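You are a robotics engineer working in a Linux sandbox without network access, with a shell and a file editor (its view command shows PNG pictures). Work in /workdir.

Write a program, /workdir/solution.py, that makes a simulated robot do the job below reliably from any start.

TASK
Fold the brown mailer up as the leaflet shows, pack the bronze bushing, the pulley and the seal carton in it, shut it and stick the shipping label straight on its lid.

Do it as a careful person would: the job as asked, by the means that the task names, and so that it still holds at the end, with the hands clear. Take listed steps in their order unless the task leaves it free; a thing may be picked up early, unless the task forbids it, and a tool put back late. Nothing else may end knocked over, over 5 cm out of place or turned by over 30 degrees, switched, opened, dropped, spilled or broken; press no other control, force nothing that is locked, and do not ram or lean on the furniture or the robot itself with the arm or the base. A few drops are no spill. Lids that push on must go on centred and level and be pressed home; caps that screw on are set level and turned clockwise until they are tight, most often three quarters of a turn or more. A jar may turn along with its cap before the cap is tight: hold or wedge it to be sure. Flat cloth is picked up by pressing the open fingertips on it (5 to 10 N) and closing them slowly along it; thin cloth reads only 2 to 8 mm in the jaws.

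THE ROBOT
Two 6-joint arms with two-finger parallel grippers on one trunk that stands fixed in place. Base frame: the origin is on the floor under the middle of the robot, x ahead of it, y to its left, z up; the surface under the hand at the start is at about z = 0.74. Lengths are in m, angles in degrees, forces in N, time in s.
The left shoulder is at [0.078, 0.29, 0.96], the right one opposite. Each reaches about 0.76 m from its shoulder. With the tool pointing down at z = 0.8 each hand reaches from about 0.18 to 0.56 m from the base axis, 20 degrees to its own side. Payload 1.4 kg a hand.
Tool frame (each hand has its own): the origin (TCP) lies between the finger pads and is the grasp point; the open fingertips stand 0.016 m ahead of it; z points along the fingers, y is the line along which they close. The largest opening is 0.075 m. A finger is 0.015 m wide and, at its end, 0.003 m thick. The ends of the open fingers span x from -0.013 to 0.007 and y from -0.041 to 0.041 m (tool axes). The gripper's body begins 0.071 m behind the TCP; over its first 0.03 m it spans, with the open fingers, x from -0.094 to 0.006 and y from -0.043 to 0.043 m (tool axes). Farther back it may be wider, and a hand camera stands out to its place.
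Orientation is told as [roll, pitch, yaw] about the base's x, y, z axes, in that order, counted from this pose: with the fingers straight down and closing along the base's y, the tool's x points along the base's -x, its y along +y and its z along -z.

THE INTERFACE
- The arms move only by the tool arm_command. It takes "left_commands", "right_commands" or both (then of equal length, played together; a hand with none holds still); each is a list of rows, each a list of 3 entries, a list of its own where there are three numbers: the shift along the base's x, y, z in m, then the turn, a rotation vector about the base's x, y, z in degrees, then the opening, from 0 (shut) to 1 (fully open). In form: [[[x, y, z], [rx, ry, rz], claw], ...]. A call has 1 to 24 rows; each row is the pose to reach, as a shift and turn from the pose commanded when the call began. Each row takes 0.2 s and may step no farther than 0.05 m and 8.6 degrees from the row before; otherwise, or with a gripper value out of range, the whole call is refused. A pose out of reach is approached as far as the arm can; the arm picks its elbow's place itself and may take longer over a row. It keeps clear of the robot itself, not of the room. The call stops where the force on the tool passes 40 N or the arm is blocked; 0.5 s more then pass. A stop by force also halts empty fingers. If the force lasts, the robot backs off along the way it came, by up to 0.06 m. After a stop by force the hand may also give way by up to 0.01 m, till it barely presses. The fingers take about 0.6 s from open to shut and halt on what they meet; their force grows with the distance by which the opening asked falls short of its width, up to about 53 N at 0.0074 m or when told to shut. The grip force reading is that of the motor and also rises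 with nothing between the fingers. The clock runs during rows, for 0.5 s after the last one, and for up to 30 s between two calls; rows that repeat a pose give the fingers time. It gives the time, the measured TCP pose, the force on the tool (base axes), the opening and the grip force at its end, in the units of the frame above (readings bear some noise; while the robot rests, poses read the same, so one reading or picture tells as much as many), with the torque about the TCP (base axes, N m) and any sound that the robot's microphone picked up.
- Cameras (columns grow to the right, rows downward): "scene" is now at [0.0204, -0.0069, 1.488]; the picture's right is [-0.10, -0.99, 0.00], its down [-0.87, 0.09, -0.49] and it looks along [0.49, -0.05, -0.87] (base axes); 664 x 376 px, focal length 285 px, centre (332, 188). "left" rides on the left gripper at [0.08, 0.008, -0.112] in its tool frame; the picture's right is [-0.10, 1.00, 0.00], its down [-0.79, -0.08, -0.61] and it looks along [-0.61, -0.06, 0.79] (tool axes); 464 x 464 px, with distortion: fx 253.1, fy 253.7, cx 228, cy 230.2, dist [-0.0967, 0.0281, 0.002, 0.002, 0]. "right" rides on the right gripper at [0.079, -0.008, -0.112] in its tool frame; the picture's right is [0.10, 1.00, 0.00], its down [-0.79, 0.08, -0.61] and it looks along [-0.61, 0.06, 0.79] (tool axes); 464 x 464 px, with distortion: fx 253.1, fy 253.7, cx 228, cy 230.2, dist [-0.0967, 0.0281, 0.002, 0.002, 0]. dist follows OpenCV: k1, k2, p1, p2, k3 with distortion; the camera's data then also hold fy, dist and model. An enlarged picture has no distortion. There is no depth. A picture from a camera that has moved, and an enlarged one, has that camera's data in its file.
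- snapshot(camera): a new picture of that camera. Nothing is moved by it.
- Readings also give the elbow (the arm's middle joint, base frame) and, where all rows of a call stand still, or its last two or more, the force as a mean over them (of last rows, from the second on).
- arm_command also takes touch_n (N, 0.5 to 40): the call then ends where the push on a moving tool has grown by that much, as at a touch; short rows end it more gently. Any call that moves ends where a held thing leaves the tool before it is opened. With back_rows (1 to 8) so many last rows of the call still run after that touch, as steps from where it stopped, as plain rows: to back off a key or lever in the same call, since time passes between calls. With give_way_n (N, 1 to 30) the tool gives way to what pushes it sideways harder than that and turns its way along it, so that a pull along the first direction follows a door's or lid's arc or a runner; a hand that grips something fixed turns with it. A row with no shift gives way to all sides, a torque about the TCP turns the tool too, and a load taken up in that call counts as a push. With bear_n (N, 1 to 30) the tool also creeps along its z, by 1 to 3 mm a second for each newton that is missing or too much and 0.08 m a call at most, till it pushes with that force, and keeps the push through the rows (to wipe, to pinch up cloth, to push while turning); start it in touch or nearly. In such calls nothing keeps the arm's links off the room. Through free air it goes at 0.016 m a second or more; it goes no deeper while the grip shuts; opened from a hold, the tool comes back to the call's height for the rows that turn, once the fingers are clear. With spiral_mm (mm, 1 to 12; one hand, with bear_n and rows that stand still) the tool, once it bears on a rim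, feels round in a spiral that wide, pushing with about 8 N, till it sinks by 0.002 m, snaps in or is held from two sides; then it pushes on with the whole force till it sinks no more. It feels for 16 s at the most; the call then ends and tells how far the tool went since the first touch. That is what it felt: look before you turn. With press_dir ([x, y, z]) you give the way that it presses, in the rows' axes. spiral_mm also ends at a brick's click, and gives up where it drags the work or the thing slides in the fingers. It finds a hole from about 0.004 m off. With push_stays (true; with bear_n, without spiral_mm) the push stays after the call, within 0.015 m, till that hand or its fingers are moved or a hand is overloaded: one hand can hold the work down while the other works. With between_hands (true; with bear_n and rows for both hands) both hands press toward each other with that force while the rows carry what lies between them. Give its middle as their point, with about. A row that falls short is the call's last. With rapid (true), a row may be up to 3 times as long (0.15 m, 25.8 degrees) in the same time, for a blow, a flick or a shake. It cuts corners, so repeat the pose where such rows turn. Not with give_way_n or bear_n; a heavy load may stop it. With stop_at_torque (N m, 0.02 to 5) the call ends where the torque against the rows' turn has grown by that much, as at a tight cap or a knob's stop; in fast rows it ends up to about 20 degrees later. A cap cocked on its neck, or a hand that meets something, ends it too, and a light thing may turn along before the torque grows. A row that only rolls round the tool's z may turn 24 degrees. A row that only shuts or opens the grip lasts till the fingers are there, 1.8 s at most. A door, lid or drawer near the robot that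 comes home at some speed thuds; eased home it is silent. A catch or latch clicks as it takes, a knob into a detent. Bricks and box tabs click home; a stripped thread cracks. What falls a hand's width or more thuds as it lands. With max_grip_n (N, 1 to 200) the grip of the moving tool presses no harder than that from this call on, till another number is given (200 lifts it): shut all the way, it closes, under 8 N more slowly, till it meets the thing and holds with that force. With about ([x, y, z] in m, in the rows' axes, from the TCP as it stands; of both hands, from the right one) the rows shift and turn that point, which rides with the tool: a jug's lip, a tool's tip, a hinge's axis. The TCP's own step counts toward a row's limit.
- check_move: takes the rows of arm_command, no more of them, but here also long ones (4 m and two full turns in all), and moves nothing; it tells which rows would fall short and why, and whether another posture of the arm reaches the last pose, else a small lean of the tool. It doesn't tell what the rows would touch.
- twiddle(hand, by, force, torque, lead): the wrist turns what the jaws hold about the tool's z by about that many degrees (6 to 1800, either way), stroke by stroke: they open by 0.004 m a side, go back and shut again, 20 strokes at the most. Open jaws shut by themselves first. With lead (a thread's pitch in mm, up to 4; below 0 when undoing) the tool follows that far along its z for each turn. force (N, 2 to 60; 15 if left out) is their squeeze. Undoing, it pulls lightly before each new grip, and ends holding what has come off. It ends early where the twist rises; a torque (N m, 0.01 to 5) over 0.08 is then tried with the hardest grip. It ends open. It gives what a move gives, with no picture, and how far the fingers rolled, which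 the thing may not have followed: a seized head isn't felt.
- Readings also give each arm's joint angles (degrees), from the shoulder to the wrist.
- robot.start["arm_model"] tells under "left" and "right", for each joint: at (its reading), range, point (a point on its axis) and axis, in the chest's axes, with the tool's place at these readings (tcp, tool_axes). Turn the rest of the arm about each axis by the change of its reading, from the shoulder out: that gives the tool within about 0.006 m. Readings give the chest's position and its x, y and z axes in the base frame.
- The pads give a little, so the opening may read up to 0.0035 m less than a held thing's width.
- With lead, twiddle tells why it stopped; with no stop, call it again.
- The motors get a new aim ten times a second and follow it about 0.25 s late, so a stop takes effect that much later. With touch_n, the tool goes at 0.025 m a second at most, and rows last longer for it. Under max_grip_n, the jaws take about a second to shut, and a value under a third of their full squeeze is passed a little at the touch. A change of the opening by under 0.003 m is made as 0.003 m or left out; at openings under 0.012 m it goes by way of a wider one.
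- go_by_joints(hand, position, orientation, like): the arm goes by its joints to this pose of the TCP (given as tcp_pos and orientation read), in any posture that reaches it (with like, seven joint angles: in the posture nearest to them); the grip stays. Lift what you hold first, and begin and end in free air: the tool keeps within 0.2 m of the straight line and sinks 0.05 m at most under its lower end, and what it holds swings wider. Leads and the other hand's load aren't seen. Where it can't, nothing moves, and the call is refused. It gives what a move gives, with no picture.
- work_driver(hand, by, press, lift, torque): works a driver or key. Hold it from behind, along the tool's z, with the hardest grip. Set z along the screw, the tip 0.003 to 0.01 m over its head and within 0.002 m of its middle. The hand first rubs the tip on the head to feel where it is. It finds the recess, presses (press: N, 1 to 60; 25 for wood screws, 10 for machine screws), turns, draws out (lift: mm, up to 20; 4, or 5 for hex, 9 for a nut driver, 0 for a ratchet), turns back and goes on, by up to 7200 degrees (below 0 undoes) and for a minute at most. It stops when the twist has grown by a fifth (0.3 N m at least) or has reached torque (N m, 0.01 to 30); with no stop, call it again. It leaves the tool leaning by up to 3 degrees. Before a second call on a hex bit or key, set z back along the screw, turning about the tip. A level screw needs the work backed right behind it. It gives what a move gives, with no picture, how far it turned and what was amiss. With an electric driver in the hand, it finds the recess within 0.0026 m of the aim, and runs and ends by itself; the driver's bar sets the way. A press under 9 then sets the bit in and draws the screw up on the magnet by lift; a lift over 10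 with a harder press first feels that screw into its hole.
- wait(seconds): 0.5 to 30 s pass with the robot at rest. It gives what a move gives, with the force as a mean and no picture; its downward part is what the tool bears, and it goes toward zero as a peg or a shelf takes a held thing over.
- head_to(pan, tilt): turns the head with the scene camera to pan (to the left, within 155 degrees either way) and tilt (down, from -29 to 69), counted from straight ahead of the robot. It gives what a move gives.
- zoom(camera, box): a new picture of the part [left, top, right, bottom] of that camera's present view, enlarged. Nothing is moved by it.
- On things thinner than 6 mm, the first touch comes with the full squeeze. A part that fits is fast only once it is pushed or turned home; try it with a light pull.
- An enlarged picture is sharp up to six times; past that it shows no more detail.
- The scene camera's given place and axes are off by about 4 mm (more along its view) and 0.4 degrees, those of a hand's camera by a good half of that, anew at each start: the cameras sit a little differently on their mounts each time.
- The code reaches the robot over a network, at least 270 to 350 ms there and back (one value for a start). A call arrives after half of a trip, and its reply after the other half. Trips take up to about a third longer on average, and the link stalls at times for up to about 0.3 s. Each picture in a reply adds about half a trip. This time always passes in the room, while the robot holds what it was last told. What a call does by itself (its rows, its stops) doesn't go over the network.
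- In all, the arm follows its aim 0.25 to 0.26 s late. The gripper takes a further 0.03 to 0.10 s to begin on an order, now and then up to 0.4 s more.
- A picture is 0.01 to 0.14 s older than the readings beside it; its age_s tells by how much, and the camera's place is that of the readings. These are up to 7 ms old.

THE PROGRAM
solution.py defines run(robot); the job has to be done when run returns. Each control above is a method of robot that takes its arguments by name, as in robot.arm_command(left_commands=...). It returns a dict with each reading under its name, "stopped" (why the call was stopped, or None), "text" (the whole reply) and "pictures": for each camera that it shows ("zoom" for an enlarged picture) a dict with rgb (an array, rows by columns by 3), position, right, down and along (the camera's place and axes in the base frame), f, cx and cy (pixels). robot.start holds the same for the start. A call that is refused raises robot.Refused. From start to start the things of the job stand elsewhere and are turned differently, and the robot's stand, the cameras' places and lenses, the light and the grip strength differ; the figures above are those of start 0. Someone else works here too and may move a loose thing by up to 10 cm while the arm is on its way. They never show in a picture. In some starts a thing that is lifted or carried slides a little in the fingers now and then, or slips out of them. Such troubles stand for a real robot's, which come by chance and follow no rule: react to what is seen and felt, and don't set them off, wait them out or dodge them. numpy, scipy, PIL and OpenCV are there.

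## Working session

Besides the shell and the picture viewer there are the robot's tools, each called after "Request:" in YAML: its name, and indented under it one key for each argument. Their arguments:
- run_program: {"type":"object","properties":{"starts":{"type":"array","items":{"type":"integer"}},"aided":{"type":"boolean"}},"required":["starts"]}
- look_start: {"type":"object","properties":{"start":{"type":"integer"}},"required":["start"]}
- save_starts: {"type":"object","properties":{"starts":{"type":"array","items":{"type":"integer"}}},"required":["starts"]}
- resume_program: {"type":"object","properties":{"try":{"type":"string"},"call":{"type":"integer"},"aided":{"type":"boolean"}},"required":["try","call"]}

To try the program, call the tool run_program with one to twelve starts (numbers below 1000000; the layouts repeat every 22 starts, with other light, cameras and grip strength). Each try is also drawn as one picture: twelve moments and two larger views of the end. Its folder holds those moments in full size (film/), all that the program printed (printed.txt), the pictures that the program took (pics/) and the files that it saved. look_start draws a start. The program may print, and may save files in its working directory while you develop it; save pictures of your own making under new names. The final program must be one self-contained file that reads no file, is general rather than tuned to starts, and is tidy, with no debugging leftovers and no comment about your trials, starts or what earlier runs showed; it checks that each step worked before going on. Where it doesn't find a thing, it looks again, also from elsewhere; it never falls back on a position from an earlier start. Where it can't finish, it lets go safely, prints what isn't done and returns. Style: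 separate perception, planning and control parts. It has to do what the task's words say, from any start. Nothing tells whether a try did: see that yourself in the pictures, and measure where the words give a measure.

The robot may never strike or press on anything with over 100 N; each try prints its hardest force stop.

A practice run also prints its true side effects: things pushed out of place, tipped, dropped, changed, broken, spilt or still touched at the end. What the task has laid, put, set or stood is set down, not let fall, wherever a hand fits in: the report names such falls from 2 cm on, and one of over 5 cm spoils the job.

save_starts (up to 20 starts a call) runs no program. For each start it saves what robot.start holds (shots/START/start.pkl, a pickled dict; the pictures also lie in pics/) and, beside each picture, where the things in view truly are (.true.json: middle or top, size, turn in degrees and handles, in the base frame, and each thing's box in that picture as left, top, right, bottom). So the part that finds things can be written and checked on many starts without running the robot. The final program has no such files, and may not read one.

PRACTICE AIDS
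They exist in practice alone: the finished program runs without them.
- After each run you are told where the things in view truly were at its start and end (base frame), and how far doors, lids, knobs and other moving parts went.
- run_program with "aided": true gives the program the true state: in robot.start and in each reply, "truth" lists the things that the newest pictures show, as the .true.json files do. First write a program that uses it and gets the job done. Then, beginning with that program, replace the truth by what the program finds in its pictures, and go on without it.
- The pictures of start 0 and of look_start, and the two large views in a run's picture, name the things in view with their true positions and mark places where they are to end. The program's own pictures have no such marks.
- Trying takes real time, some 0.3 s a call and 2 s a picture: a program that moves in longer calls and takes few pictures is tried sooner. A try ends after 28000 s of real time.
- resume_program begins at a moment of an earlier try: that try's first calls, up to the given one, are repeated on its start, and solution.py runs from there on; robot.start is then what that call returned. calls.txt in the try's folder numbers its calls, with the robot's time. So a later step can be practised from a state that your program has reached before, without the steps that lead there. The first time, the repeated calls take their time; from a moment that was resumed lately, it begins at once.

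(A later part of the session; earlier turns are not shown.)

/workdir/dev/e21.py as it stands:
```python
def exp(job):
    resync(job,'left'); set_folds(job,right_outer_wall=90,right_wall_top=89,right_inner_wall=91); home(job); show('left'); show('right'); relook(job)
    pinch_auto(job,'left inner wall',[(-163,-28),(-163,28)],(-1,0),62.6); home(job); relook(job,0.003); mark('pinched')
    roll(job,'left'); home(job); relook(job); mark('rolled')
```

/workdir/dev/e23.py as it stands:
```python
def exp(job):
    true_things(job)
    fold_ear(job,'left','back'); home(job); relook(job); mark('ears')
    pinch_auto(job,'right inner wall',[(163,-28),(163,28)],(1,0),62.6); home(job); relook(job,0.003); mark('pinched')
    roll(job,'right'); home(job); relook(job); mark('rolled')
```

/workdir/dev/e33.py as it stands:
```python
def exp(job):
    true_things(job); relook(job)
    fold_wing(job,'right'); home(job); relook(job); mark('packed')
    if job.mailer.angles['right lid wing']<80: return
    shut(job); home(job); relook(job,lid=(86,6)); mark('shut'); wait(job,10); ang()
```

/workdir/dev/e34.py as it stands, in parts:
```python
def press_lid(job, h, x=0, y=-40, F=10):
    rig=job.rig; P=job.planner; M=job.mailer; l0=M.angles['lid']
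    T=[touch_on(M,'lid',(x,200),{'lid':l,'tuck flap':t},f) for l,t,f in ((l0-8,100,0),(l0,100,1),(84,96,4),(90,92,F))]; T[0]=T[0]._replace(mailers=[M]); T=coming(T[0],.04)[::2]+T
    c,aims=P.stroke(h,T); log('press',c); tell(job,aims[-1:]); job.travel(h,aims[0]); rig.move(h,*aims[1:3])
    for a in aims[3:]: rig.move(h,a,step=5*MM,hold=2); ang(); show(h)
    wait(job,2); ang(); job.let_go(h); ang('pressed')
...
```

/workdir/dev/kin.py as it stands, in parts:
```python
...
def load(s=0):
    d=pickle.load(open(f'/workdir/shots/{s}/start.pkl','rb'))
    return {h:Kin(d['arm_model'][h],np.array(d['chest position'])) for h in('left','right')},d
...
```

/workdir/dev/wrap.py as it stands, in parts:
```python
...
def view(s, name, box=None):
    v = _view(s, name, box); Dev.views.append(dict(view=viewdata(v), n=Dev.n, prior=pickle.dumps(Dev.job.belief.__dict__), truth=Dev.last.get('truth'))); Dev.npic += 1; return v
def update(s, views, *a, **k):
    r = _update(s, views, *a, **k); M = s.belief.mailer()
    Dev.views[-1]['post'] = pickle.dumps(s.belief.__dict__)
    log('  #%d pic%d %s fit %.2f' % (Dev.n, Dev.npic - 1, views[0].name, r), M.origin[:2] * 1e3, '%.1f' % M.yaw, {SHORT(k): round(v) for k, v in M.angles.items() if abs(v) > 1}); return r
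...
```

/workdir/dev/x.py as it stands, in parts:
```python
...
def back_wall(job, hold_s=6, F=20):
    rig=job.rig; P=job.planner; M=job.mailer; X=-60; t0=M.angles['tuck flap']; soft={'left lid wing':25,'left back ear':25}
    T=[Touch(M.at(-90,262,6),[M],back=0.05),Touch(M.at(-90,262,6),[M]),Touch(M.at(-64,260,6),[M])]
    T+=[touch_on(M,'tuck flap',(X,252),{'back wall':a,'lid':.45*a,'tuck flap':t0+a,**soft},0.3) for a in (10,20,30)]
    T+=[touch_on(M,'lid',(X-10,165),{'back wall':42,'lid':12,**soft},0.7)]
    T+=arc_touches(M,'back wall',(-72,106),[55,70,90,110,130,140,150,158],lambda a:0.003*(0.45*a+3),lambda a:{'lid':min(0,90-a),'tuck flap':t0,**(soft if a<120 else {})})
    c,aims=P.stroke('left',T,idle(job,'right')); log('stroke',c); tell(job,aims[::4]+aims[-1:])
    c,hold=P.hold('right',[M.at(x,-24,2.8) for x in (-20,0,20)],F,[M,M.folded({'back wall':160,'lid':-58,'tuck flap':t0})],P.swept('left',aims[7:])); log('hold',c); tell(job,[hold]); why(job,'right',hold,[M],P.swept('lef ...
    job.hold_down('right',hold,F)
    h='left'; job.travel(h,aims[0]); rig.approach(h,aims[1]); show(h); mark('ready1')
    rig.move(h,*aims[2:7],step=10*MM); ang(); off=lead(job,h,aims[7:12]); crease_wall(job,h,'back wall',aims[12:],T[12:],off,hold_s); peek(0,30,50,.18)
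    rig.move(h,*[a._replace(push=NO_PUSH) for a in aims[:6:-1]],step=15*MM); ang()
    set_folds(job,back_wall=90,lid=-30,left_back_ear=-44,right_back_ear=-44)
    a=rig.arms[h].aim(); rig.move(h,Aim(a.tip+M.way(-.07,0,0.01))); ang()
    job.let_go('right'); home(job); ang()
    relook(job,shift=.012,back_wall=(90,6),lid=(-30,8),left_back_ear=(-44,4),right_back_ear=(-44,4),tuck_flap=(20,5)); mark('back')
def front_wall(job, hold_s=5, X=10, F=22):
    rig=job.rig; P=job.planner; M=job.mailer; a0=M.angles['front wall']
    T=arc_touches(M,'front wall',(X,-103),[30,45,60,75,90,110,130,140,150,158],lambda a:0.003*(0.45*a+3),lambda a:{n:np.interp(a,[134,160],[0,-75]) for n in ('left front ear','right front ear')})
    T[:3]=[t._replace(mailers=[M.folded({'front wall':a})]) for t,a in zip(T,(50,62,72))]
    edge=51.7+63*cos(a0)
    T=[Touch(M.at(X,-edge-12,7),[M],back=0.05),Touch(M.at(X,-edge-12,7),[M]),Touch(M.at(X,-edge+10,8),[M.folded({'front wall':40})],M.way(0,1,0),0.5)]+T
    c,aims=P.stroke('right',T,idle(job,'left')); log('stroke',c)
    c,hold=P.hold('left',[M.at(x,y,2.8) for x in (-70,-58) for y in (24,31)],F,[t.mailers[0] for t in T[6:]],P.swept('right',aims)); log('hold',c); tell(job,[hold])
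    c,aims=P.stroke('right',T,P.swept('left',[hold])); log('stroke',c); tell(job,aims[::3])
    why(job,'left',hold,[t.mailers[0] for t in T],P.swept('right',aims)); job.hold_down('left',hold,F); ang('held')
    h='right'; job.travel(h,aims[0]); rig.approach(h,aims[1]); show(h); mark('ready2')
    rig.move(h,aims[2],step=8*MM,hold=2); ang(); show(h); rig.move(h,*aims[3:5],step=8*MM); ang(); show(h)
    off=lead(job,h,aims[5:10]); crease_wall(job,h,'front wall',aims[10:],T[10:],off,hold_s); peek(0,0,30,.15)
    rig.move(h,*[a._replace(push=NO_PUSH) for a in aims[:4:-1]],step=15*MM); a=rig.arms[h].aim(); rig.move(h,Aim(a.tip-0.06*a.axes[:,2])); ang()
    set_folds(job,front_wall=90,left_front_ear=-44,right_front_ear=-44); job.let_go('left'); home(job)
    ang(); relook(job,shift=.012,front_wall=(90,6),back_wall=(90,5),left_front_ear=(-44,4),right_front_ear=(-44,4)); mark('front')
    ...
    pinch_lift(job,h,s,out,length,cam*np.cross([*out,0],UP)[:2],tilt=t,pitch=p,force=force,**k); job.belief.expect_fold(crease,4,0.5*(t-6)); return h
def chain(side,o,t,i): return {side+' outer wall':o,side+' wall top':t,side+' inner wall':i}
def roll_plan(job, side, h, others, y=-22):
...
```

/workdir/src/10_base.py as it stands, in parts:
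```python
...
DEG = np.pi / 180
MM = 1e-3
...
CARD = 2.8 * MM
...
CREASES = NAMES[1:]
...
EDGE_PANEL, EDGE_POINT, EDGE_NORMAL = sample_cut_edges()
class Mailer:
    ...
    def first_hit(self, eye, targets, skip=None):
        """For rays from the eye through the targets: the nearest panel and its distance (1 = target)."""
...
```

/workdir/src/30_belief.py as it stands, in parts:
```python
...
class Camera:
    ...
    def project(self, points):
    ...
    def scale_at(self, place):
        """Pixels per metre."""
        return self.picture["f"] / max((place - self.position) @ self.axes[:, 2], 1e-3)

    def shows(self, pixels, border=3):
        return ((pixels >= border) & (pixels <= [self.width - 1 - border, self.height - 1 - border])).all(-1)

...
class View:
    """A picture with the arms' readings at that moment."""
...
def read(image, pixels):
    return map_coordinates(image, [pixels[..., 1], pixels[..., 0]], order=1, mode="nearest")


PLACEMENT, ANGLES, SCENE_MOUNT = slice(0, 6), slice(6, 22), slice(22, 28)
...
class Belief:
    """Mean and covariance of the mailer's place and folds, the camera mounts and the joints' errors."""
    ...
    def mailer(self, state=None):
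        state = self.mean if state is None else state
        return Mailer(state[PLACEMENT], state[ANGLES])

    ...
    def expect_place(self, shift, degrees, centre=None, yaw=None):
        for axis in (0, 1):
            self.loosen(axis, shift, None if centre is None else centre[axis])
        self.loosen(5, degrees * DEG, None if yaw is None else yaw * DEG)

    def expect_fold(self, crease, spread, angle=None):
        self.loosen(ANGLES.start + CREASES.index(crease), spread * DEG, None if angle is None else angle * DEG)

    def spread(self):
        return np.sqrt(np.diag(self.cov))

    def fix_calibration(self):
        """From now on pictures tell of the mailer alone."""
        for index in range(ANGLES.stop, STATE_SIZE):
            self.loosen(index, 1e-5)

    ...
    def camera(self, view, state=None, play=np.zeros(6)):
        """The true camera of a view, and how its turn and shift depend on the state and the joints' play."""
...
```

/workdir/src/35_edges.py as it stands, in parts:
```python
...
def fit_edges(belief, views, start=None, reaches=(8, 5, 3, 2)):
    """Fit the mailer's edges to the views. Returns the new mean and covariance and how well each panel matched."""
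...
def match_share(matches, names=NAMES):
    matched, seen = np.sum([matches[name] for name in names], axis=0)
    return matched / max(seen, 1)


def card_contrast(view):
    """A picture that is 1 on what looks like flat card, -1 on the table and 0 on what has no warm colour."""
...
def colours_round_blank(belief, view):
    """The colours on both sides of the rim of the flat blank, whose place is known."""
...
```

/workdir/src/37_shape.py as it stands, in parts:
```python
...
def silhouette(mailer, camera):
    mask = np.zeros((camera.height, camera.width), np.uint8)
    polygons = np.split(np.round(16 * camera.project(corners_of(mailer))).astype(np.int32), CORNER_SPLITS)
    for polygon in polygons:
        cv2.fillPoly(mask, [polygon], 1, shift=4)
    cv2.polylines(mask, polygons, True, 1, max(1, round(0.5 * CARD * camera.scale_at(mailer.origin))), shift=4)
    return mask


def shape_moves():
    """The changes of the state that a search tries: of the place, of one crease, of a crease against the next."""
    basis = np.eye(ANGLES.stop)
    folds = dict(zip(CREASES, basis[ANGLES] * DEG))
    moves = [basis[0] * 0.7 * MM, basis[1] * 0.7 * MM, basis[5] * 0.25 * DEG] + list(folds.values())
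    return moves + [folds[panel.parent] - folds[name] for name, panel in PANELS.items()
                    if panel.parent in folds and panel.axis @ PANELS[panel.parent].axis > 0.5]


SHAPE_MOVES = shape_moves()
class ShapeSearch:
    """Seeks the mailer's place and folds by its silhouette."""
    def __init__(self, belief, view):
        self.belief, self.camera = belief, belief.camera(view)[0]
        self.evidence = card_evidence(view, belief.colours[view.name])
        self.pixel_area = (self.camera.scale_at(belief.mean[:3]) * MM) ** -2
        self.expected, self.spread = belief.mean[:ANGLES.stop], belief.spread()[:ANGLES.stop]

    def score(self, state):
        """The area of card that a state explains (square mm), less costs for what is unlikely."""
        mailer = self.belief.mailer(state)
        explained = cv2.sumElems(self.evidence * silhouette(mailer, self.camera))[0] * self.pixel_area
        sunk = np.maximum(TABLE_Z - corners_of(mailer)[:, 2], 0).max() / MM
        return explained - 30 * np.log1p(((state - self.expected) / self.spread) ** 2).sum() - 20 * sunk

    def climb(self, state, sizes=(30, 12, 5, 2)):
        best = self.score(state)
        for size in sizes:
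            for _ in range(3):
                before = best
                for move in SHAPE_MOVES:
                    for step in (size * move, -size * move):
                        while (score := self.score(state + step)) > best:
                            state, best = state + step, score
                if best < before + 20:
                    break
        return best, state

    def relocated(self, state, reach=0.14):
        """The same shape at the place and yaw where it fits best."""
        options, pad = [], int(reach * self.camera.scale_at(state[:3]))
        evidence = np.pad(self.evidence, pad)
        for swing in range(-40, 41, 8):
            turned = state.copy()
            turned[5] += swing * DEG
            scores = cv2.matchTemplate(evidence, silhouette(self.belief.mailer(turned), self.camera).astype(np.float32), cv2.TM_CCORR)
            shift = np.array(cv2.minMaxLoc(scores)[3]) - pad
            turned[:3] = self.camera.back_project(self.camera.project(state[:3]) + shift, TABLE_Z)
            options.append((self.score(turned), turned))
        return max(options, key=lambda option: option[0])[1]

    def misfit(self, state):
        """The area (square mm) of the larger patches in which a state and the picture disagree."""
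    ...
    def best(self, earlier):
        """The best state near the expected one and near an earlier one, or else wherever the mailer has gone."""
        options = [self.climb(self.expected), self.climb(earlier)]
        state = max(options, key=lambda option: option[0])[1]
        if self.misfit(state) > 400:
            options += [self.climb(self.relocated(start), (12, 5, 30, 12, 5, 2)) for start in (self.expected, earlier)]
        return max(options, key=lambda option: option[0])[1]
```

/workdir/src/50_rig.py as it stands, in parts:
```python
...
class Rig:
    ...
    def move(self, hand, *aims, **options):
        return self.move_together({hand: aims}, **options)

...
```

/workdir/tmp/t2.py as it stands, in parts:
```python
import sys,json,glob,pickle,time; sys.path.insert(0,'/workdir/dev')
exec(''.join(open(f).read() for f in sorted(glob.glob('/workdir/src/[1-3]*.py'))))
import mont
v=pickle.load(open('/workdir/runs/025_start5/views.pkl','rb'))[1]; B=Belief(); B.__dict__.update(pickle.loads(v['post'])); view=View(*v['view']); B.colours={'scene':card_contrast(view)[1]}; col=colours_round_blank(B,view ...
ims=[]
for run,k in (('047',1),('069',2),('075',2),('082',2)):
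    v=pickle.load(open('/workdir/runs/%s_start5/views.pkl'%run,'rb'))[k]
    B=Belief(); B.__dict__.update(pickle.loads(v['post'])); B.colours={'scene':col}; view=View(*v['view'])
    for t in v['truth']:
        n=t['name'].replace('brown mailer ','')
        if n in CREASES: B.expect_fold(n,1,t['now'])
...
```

View /workdir/tmp/a.png

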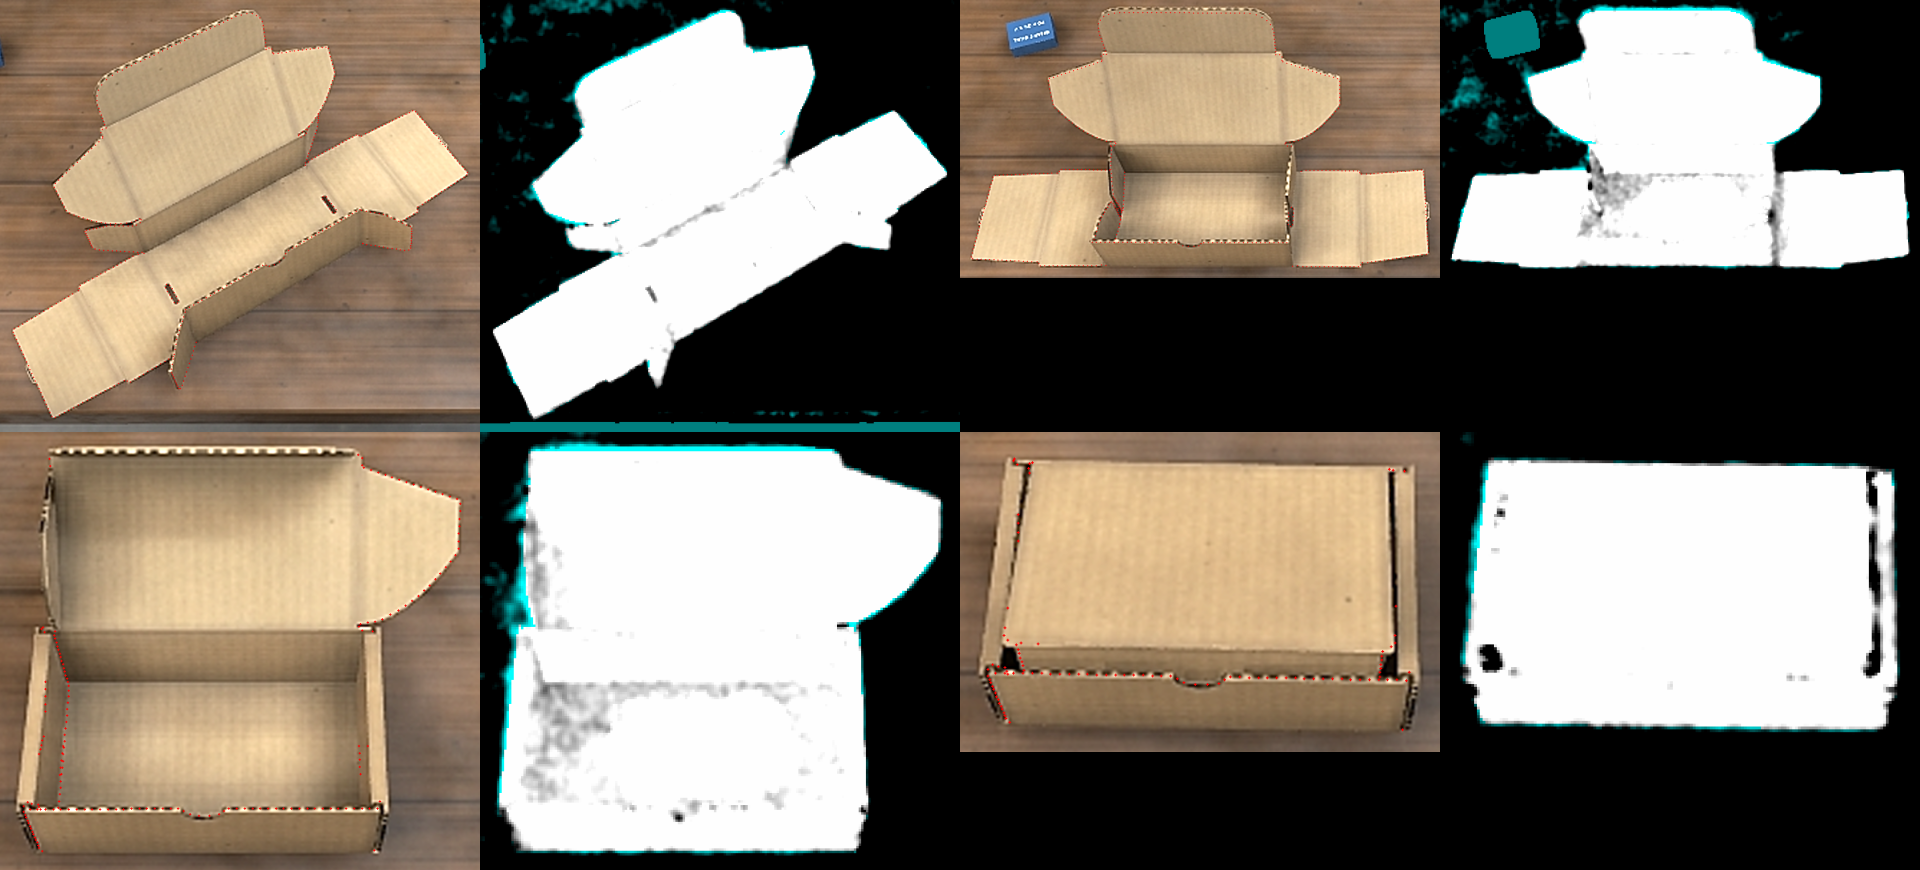

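```bash
cd /workdir && python3 - <<'E'
s=open('src/37_shape.py').read()
s=s.replace('''        self.expected, self.spread = belief.mean[:ANGLES.stop], belief.spread()[:ANGLES.stop]
''','''        self.expected, self.spread = belief.mean[:ANGLES.stop], belief.spread()[:ANGLES.stop]
        self.moves = [move for move in SHAPE_MOVES if (self.spread[ANGLES][move[ANGLES] != 0] > 4.5 * DEG).all()]
''').replace("for move in SHAPE_MOVES:\n                    for step","for move in self.moves:\n                    for step").replace("30 * np.log1p","60 * np.log1p")
s=s.replace("    cv2.polylines(mask, polygons, True, 1, max(1, round(0.5 * CARD * camera.scale_at(mailer.origin))), shift=4)","    cv2.polylines(mask, polygons, True, 1, max(1, round(0.7 * CARD * camera.scale_at(mailer.origin))), shift=4)")
open('src/37_shape.py','w').write(s)
E
cat > tmp/t.py <<'E'
import sys,json,glob,pickle,time; sys.path.insert(0,'/workdir/dev')
exec(''.join(open(f).read() for f in sorted(glob.glob('/workdir/src/[1-3]*.py'))))
np.set_printoptions(suppress=True,precision=1,linewidth=200)
SHORT = lambda k: ''.join(w[0] for w in k.replace('lid wing','Wing').replace('wall top','Top').replace('outer wall','Outer').replace('inner wall','Inner').split())
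v=pickle.load(open('/workdir/runs/025_start5/views.pkl','rb'))[1]; B=Belief(); B.__dict__.update(pickle.loads(v['post'])); view=View(*v['view']); B.colours={'scene':card_contrast(view)[1]}; col=colours_round_blank(B,view)
rng=np.random.default_rng(0)
CASES={('047',1):['front wall','left front ear','right front ear'],('068',0):['front wall','back wall','left front ear','left back ear'],('068',2):['front wall','back wall','right front ear','right back ear'],('069',2):['front wall','back wall'],
('069',3):['right inner wall'],('069',5):['left inner wall'],('069',6):[],('075',1):['tuck flap','lid','left lid wing'],('075',2):['lid','right lid wing'],('078',0):['lid','right lid wing'],('082',0):['lid','right lid wing'],('082',1):['lid','right lid wing'],('082',2):['lid','tuck flap']}
for (run,k),doubt in CASES.items():
  v=pickle.load(open('/workdir/runs/%s_start5/views.pkl'%run,'rb'))[k]
  for rep in range(2):
        B=Belief(); B.__dict__.update(pickle.loads(v['post'])); B.colours={'scene':col}; B.fix_calibration(); view=View(*v['view']); old=B.mailer()
        T={t['name'].replace('brown mailer ',''):t['now'] for t in v['truth'] if 'now' in t}; m=[t for t in v['truth'] if t['name']=='brown mailer'][0]; c=np.array(m['centre'][:2])+[.0095,.0005]
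        B.expect_place(.01,3,c+rng.normal(0,.015,2),m['yaw']+rng.normal(0,4))
        for n in CREASES:
            a=T.get(n,old.angles[n]); s=10 if n in doubt else 2 if n in ('lid','tuck flap') or 'wing' in n else 1
            B.expect_fold(n,s,a+rng.normal(0,s*.8))
        t=time.time(); S=ShapeSearch(B,view); st=S.best(S.expected); M=B.mailer(st); mis=S.misfit(st)
        B.expect_place(.003,1,st[:2],M.yaw)
        for n in CREASES: B.expect_fold(n,min(6,B.spread()[6+CREASES.index(n)]/DEG),M.angles[n])
        mean,cov,mm=fit_edges(B,[view],None,(6,4,3,2)); M2=B.mailer(mean)
        print(run,k,'%.1fs mis %d share %.2f'%(time.time()-t,mis,match_share(mm)),(M.origin[:2]-c)*1e3,(M2.origin[:2]-c)*1e3,'%.1f'%(M2.yaw-m['yaw']),' '.join('%s %d:%d/%d'%(SHORT(n),T[n],M.angles[n]-T[n],M2.angles[n]-T[n]) for n in T if n in doubt))
E
python3 tmp/t.py
```

```text
047 1 0.2s mis 0 share 0.80 [0.5 1.5] [0.3 0.7] 0.3 lfe -45:0/0 rfe -45:0/0
047 1 0.2s mis 0 share 0.80 [2.3 1.6] [0.3 0.7] 0.3 lfe -45:0/0 rfe -45:-4/0
068 0 0.2s mis 93 share 0.73 [-0.1  1.4] [0.1 1.2] -0.1 lfe 96:-2/-1 lbe 96:0/-2 fw 78:11/7 bw 71:-1/0
068 0 0.2s mis 194 share 0.79 [-0.8  1.8] [0.  1.3] -0.1 lfe 96:2/0 lbe 96:-1/-2 fw 78:-3/-6 bw 71:-2/0
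068 2 0.2s mis 0 share 0.73 [ 0.6 -2.1] [ 0.3 -1.3] -0.2 fw 78:15/15 bw 73:1/0
068 2 0.2s mis 48 share 0.82 [ 0.8 -1.1] [ 0.3 -1.5] -0.1 fw 78:-9/-7 bw 73:0/0
069 2 0.2s mis 0 share 0.88 [-0.1  2.6] [0.  1.4] -0.1 fw 88:4/1
069 2 0.2s mis 0 share 0.84 [0.2 1.9] [0.1 1.4] -0.1 fw 88:8/1
069 3 0.1s mis 0 share 0.85 [1.3 1.4] [1.  0.9] 0.1 
069 3 0.1s mis 0 share 0.84 [-0.7  2.5] [0.6 1.1] -0.1 
069 5 0.1s mis 0 share 0.82 [0.9 1.4] [-0.   1.3] -0.3 lI 13:0/0
069 5 0.1s mis 0 share 0.81 [0.4 2. ] [0.2 1.4] -0.2 lI 13:2/-1
069 6 0.1s mis 0 share 0.75 [3.4 1. ] [2.  0.7] -0.3 
069 6 0.1s mis 0 share 0.80 [1.2 2.1] [0.9 0.5] -0.2 
075 1 0.2s mis 0 share 0.75 [1.3 0.7] [ 1.2 -0.4] -0.0 lW 93:-4/-3 tf 72:8/8
075 1 0.2s mis 0 share 0.72 [1.7 0. ] [ 1.  -0.6] -0.2 lW 93:-2/-3 tf 72:3/3
075 2 0.1s mis 0 share 0.74 [ 1.1 -0.4] [ 1.3 -0.2] 0.3 rW -1:9/7
075 2 0.1s mis 0 share 0.73 [1.  0.4] [0.6 0. ] 0.2 rW -1:5/5
078 0 0.1s mis 0 share 0.56 [2.3 1.4] [3.7 1.8] -0.2 rW 92:-1/-1 l -39:0/0
078 0 0.1s mis 0 share 0.63 [0.6 1.6] [3.1 0.3] -0.1 rW 92:-2/-2 l -39:0/1
082 0 0.2s mis 29 share 0.73 [-0.2  0.9] [-0.3  0.1] 0.2 rW 20:2/2
082 0 0.1s mis 60 share 0.72 [-0.3  1.6] [0.6 0.1] 0.1 rW 20:2/2
082 1 0.1s mis 91 share 0.65 [1.2 1.3] [0.9 0.3] 0.3 rW 93:0/0
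082 1 0.1s mis 0 share 0.63 [0.8 0.4] [1.2 0.3] 0.3 rW 93:0/0
082 2 0.1s mis 44 share 0.40 [0.6 1.5] [ 0.9 -0.1] -0.3 l 77:-15/-16 tf 99:-9/-9
082 2 0.1s mis 46 share 0.60 [1.4 0.4] [ 3.6 -0.3] -0.1 l 77:4/6 tf 99:14/14
```

```bash
cd /workdir && python3 - <<'E'
s=open('src/37_shape.py').read()
s=s.replace('''def shape_moves():''','''ACROSS_FLUTES = np.abs(EDGE_NORMAL[:, 1]) > 0.7


def flutes_seen(mailer, view, camera):
    """How many samples of the edges that are cut across the flutes show their dashes, less those that do not."""
    panels = EDGE_PANEL[ACROSS_FLUTES]
    rotations = mailer.rotations[panels]
    points = np.einsum("nij,nj->ni", rotations, EDGE_POINT[ACROSS_FLUTES]) + mailer.shifts[panels]
    outward = np.einsum("nij,nj->ni", rotations, EDGE_NORMAL[ACROSS_FLUTES])
    to_eye = camera.position - points
    seen = (outward * to_eye).sum(1) > 0.4 * np.linalg.norm(to_eye, axis=1)
    seen[seen] = mailer.first_hit(camera.position, points[seen], panels[seen])[1] > 0.997
    along = np.cross(outward, rotations[:, :, 2])[seen, None] * np.linspace(-3.2 * MM, 3.2 * MM, 5)[:, None]
    pixels = camera.project(points[seen, None] + along)
    on_card = (read(view.warmth, pixels).mean(1) > 0.1) & camera.shows(pixels).all(1)
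    return np.clip(read(view.light, pixels).std(1) / 0.06 - 0.6, -0.6, 1) @ on_card


def shape_moves():''')
s=s.replace("self.belief, self.camera = belief, belief.camera(view)[0]","self.belief, self.view, self.camera = belief, view, belief.camera(view)[0]")
s=s.replace('''    def relocated(self''','''    def polished(self, state):
        """The state with each doubtful crease where its cut edge shows best."""
        for move in [move for move in self.moves if move[ANGLES].any()] * 2:
            options = [state + size * move for size in np.arange(-27, 28, 1.5)]
            state = max(options, key=lambda option: self.score(option) + 15 * flutes_seen(self.belief.mailer(option), self.view, self.camera))
        return state

    def relocated(self''')
s=s.replace("        return max(options, key=lambda option: option[0])[1]\n'''","XX")
open('src/37_shape.py','w').write(s)
t=open('tmp/t.py').read()
t=t.replace("        B.expect_place(.003,1,st[:2],M.yaw)\n","""        sp=B.spread(); B0=pickle.loads(pickle.dumps(B))
        def refine(st,w):
            B=pickle.loads(pickle.dumps(B0)); M=B.mailer(st); B.expect_place(.003,1,st[:2],M.yaw)
            for n in CREASES: B.expect_fold(n,min(w,sp[6+CREASES.index(n)]/DEG),M.angles[n])
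            return fit_edges(B,[view],None,(5,3,2))
        st=S.polished(refine(st,4)[0][:22]); M=B.mailer(st); mean,cov,mm=refine(st,1.5); M2=B.mailer(mean)
""")
t='\n'.join(l for l in t.split('\n') if 'min(6,B.spread' not in l and '(6,4,3,2)' not in l)
open('tmp/t.py','w').write(t)
E
python3 tmp/t.py
```

```text
047 1 0.6s mis 0 share 0.81 [0.3 0.7] [0.3 0.7] 0.4 lfe -45:1/0 rfe -45:-1/0
047 1 0.6s mis 0 share 0.81 [0.3 0.7] [0.3 0.6] 0.4 lfe -45:1/0 rfe -45:-2/-1
068 0 0.8s mis 93 share 0.81 [0.1 1.2] [0.1 1.2] -0.1 lfe 96:0/0 lbe 96:-3/-2 fw 78:0/1 bw 71:0/0
068 0 0.7s mis 194 share 0.80 [0.  1.3] [0.1 1.3] -0.1 lfe 96:1/1 lbe 96:-3/-2 fw 78:0/1 bw 71:0/0
068 2 0.8s mis 0 share 0.80 [ 0.3 -1.3] [ 0.3 -1.4] -0.2 fw 78:0/1 bw 73:0/0
068 2 0.8s mis 48 share 0.82 [ 0.3 -1.5] [ 0.3 -1.4] -0.1 fw 78:0/1 bw 73:0/0
069 2 0.5s mis 0 share 0.83 [0.  1.4] [0.1 1.4] -0.2 fw 88:0/1
069 2 0.5s mis 0 share 0.84 [0.  1.4] [0.1 1.4] -0.1 fw 88:0/1
069 3 0.3s mis 0 share 0.85 [1.  0.9] [0.7 1. ] -0.0 
069 3 0.3s mis 0 share 0.85 [0.5 1.2] [0.7 1. ] -0.0 
069 5 0.3s mis 0 share 0.82 [-0.   1.3] [-0.1  1.4] -0.3 lI 13:1/1
069 5 0.3s mis 0 share 0.82 [0.2 1.4] [0.2 1.5] -0.3 lI 13:2/0
069 6 0.1s mis 0 share 0.69 [2.  0.6] [1.5 0.5] -0.3 
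069 6 0.1s mis 0 share 0.75 [1.  0.4] [0.7 0.3] -0.2 
075 1 0.8s mis 0 share 0.75 [ 1.1 -0.5] [ 0.8 -0.5] -0.1 lW 93:-4/-4 tf 72:10/10
075 1 0.7s mis 0 share 0.74 [ 1.  -0.5] [ 0.7 -0.6] -0.1 lW 93:-3/-4 tf 72:5/5
075 2 0.4s mis 0 share 0.72 [ 1.3 -0.2] [ 1.1 -0.2] 0.2 rW -1:5/5
075 2 0.4s mis 0 share 0.73 [0.6 0. ] [ 0.6 -0. ] 0.2 rW -1:4/4
078 0 0.4s mis 0 share 0.62 [3.7 1.9] [3.8 1.2] -0.2 rW 92:-2/-2 l -39:1/1
078 0 0.4s mis 0 share 0.62 [3.1 0.3] [2.9 0.1] -0.2 rW 92:-1/-1 l -39:3/2
082 0 0.4s mis 29 share 0.72 [-0.3  0.1] [-0.5 -0.3] 0.2 rW 20:3/3
082 0 0.4s mis 60 share 0.72 [0.5 0.1] [ 0.2 -0.3] 0.2 rW 20:3/3
082 1 0.4s mis 91 share 0.64 [0.9 0.3] [0.7 0.2] 0.3 rW 93:0/0
082 1 0.4s mis 0 share 0.64 [1.2 0.3] [1.  0.2] 0.3 rW 93:0/0
082 2 0.6s mis 44 share 0.48 [1.1 0. ] [ 0.4 -0.2] -0.2 l 77:-41/-41 tf 99:-5/-5
082 2 0.5s mis 46 share 0.63 [ 3.6 -0.1] [ 3.3 -0.2] -0.1 l 77:4/4 tf 99:14/14
```

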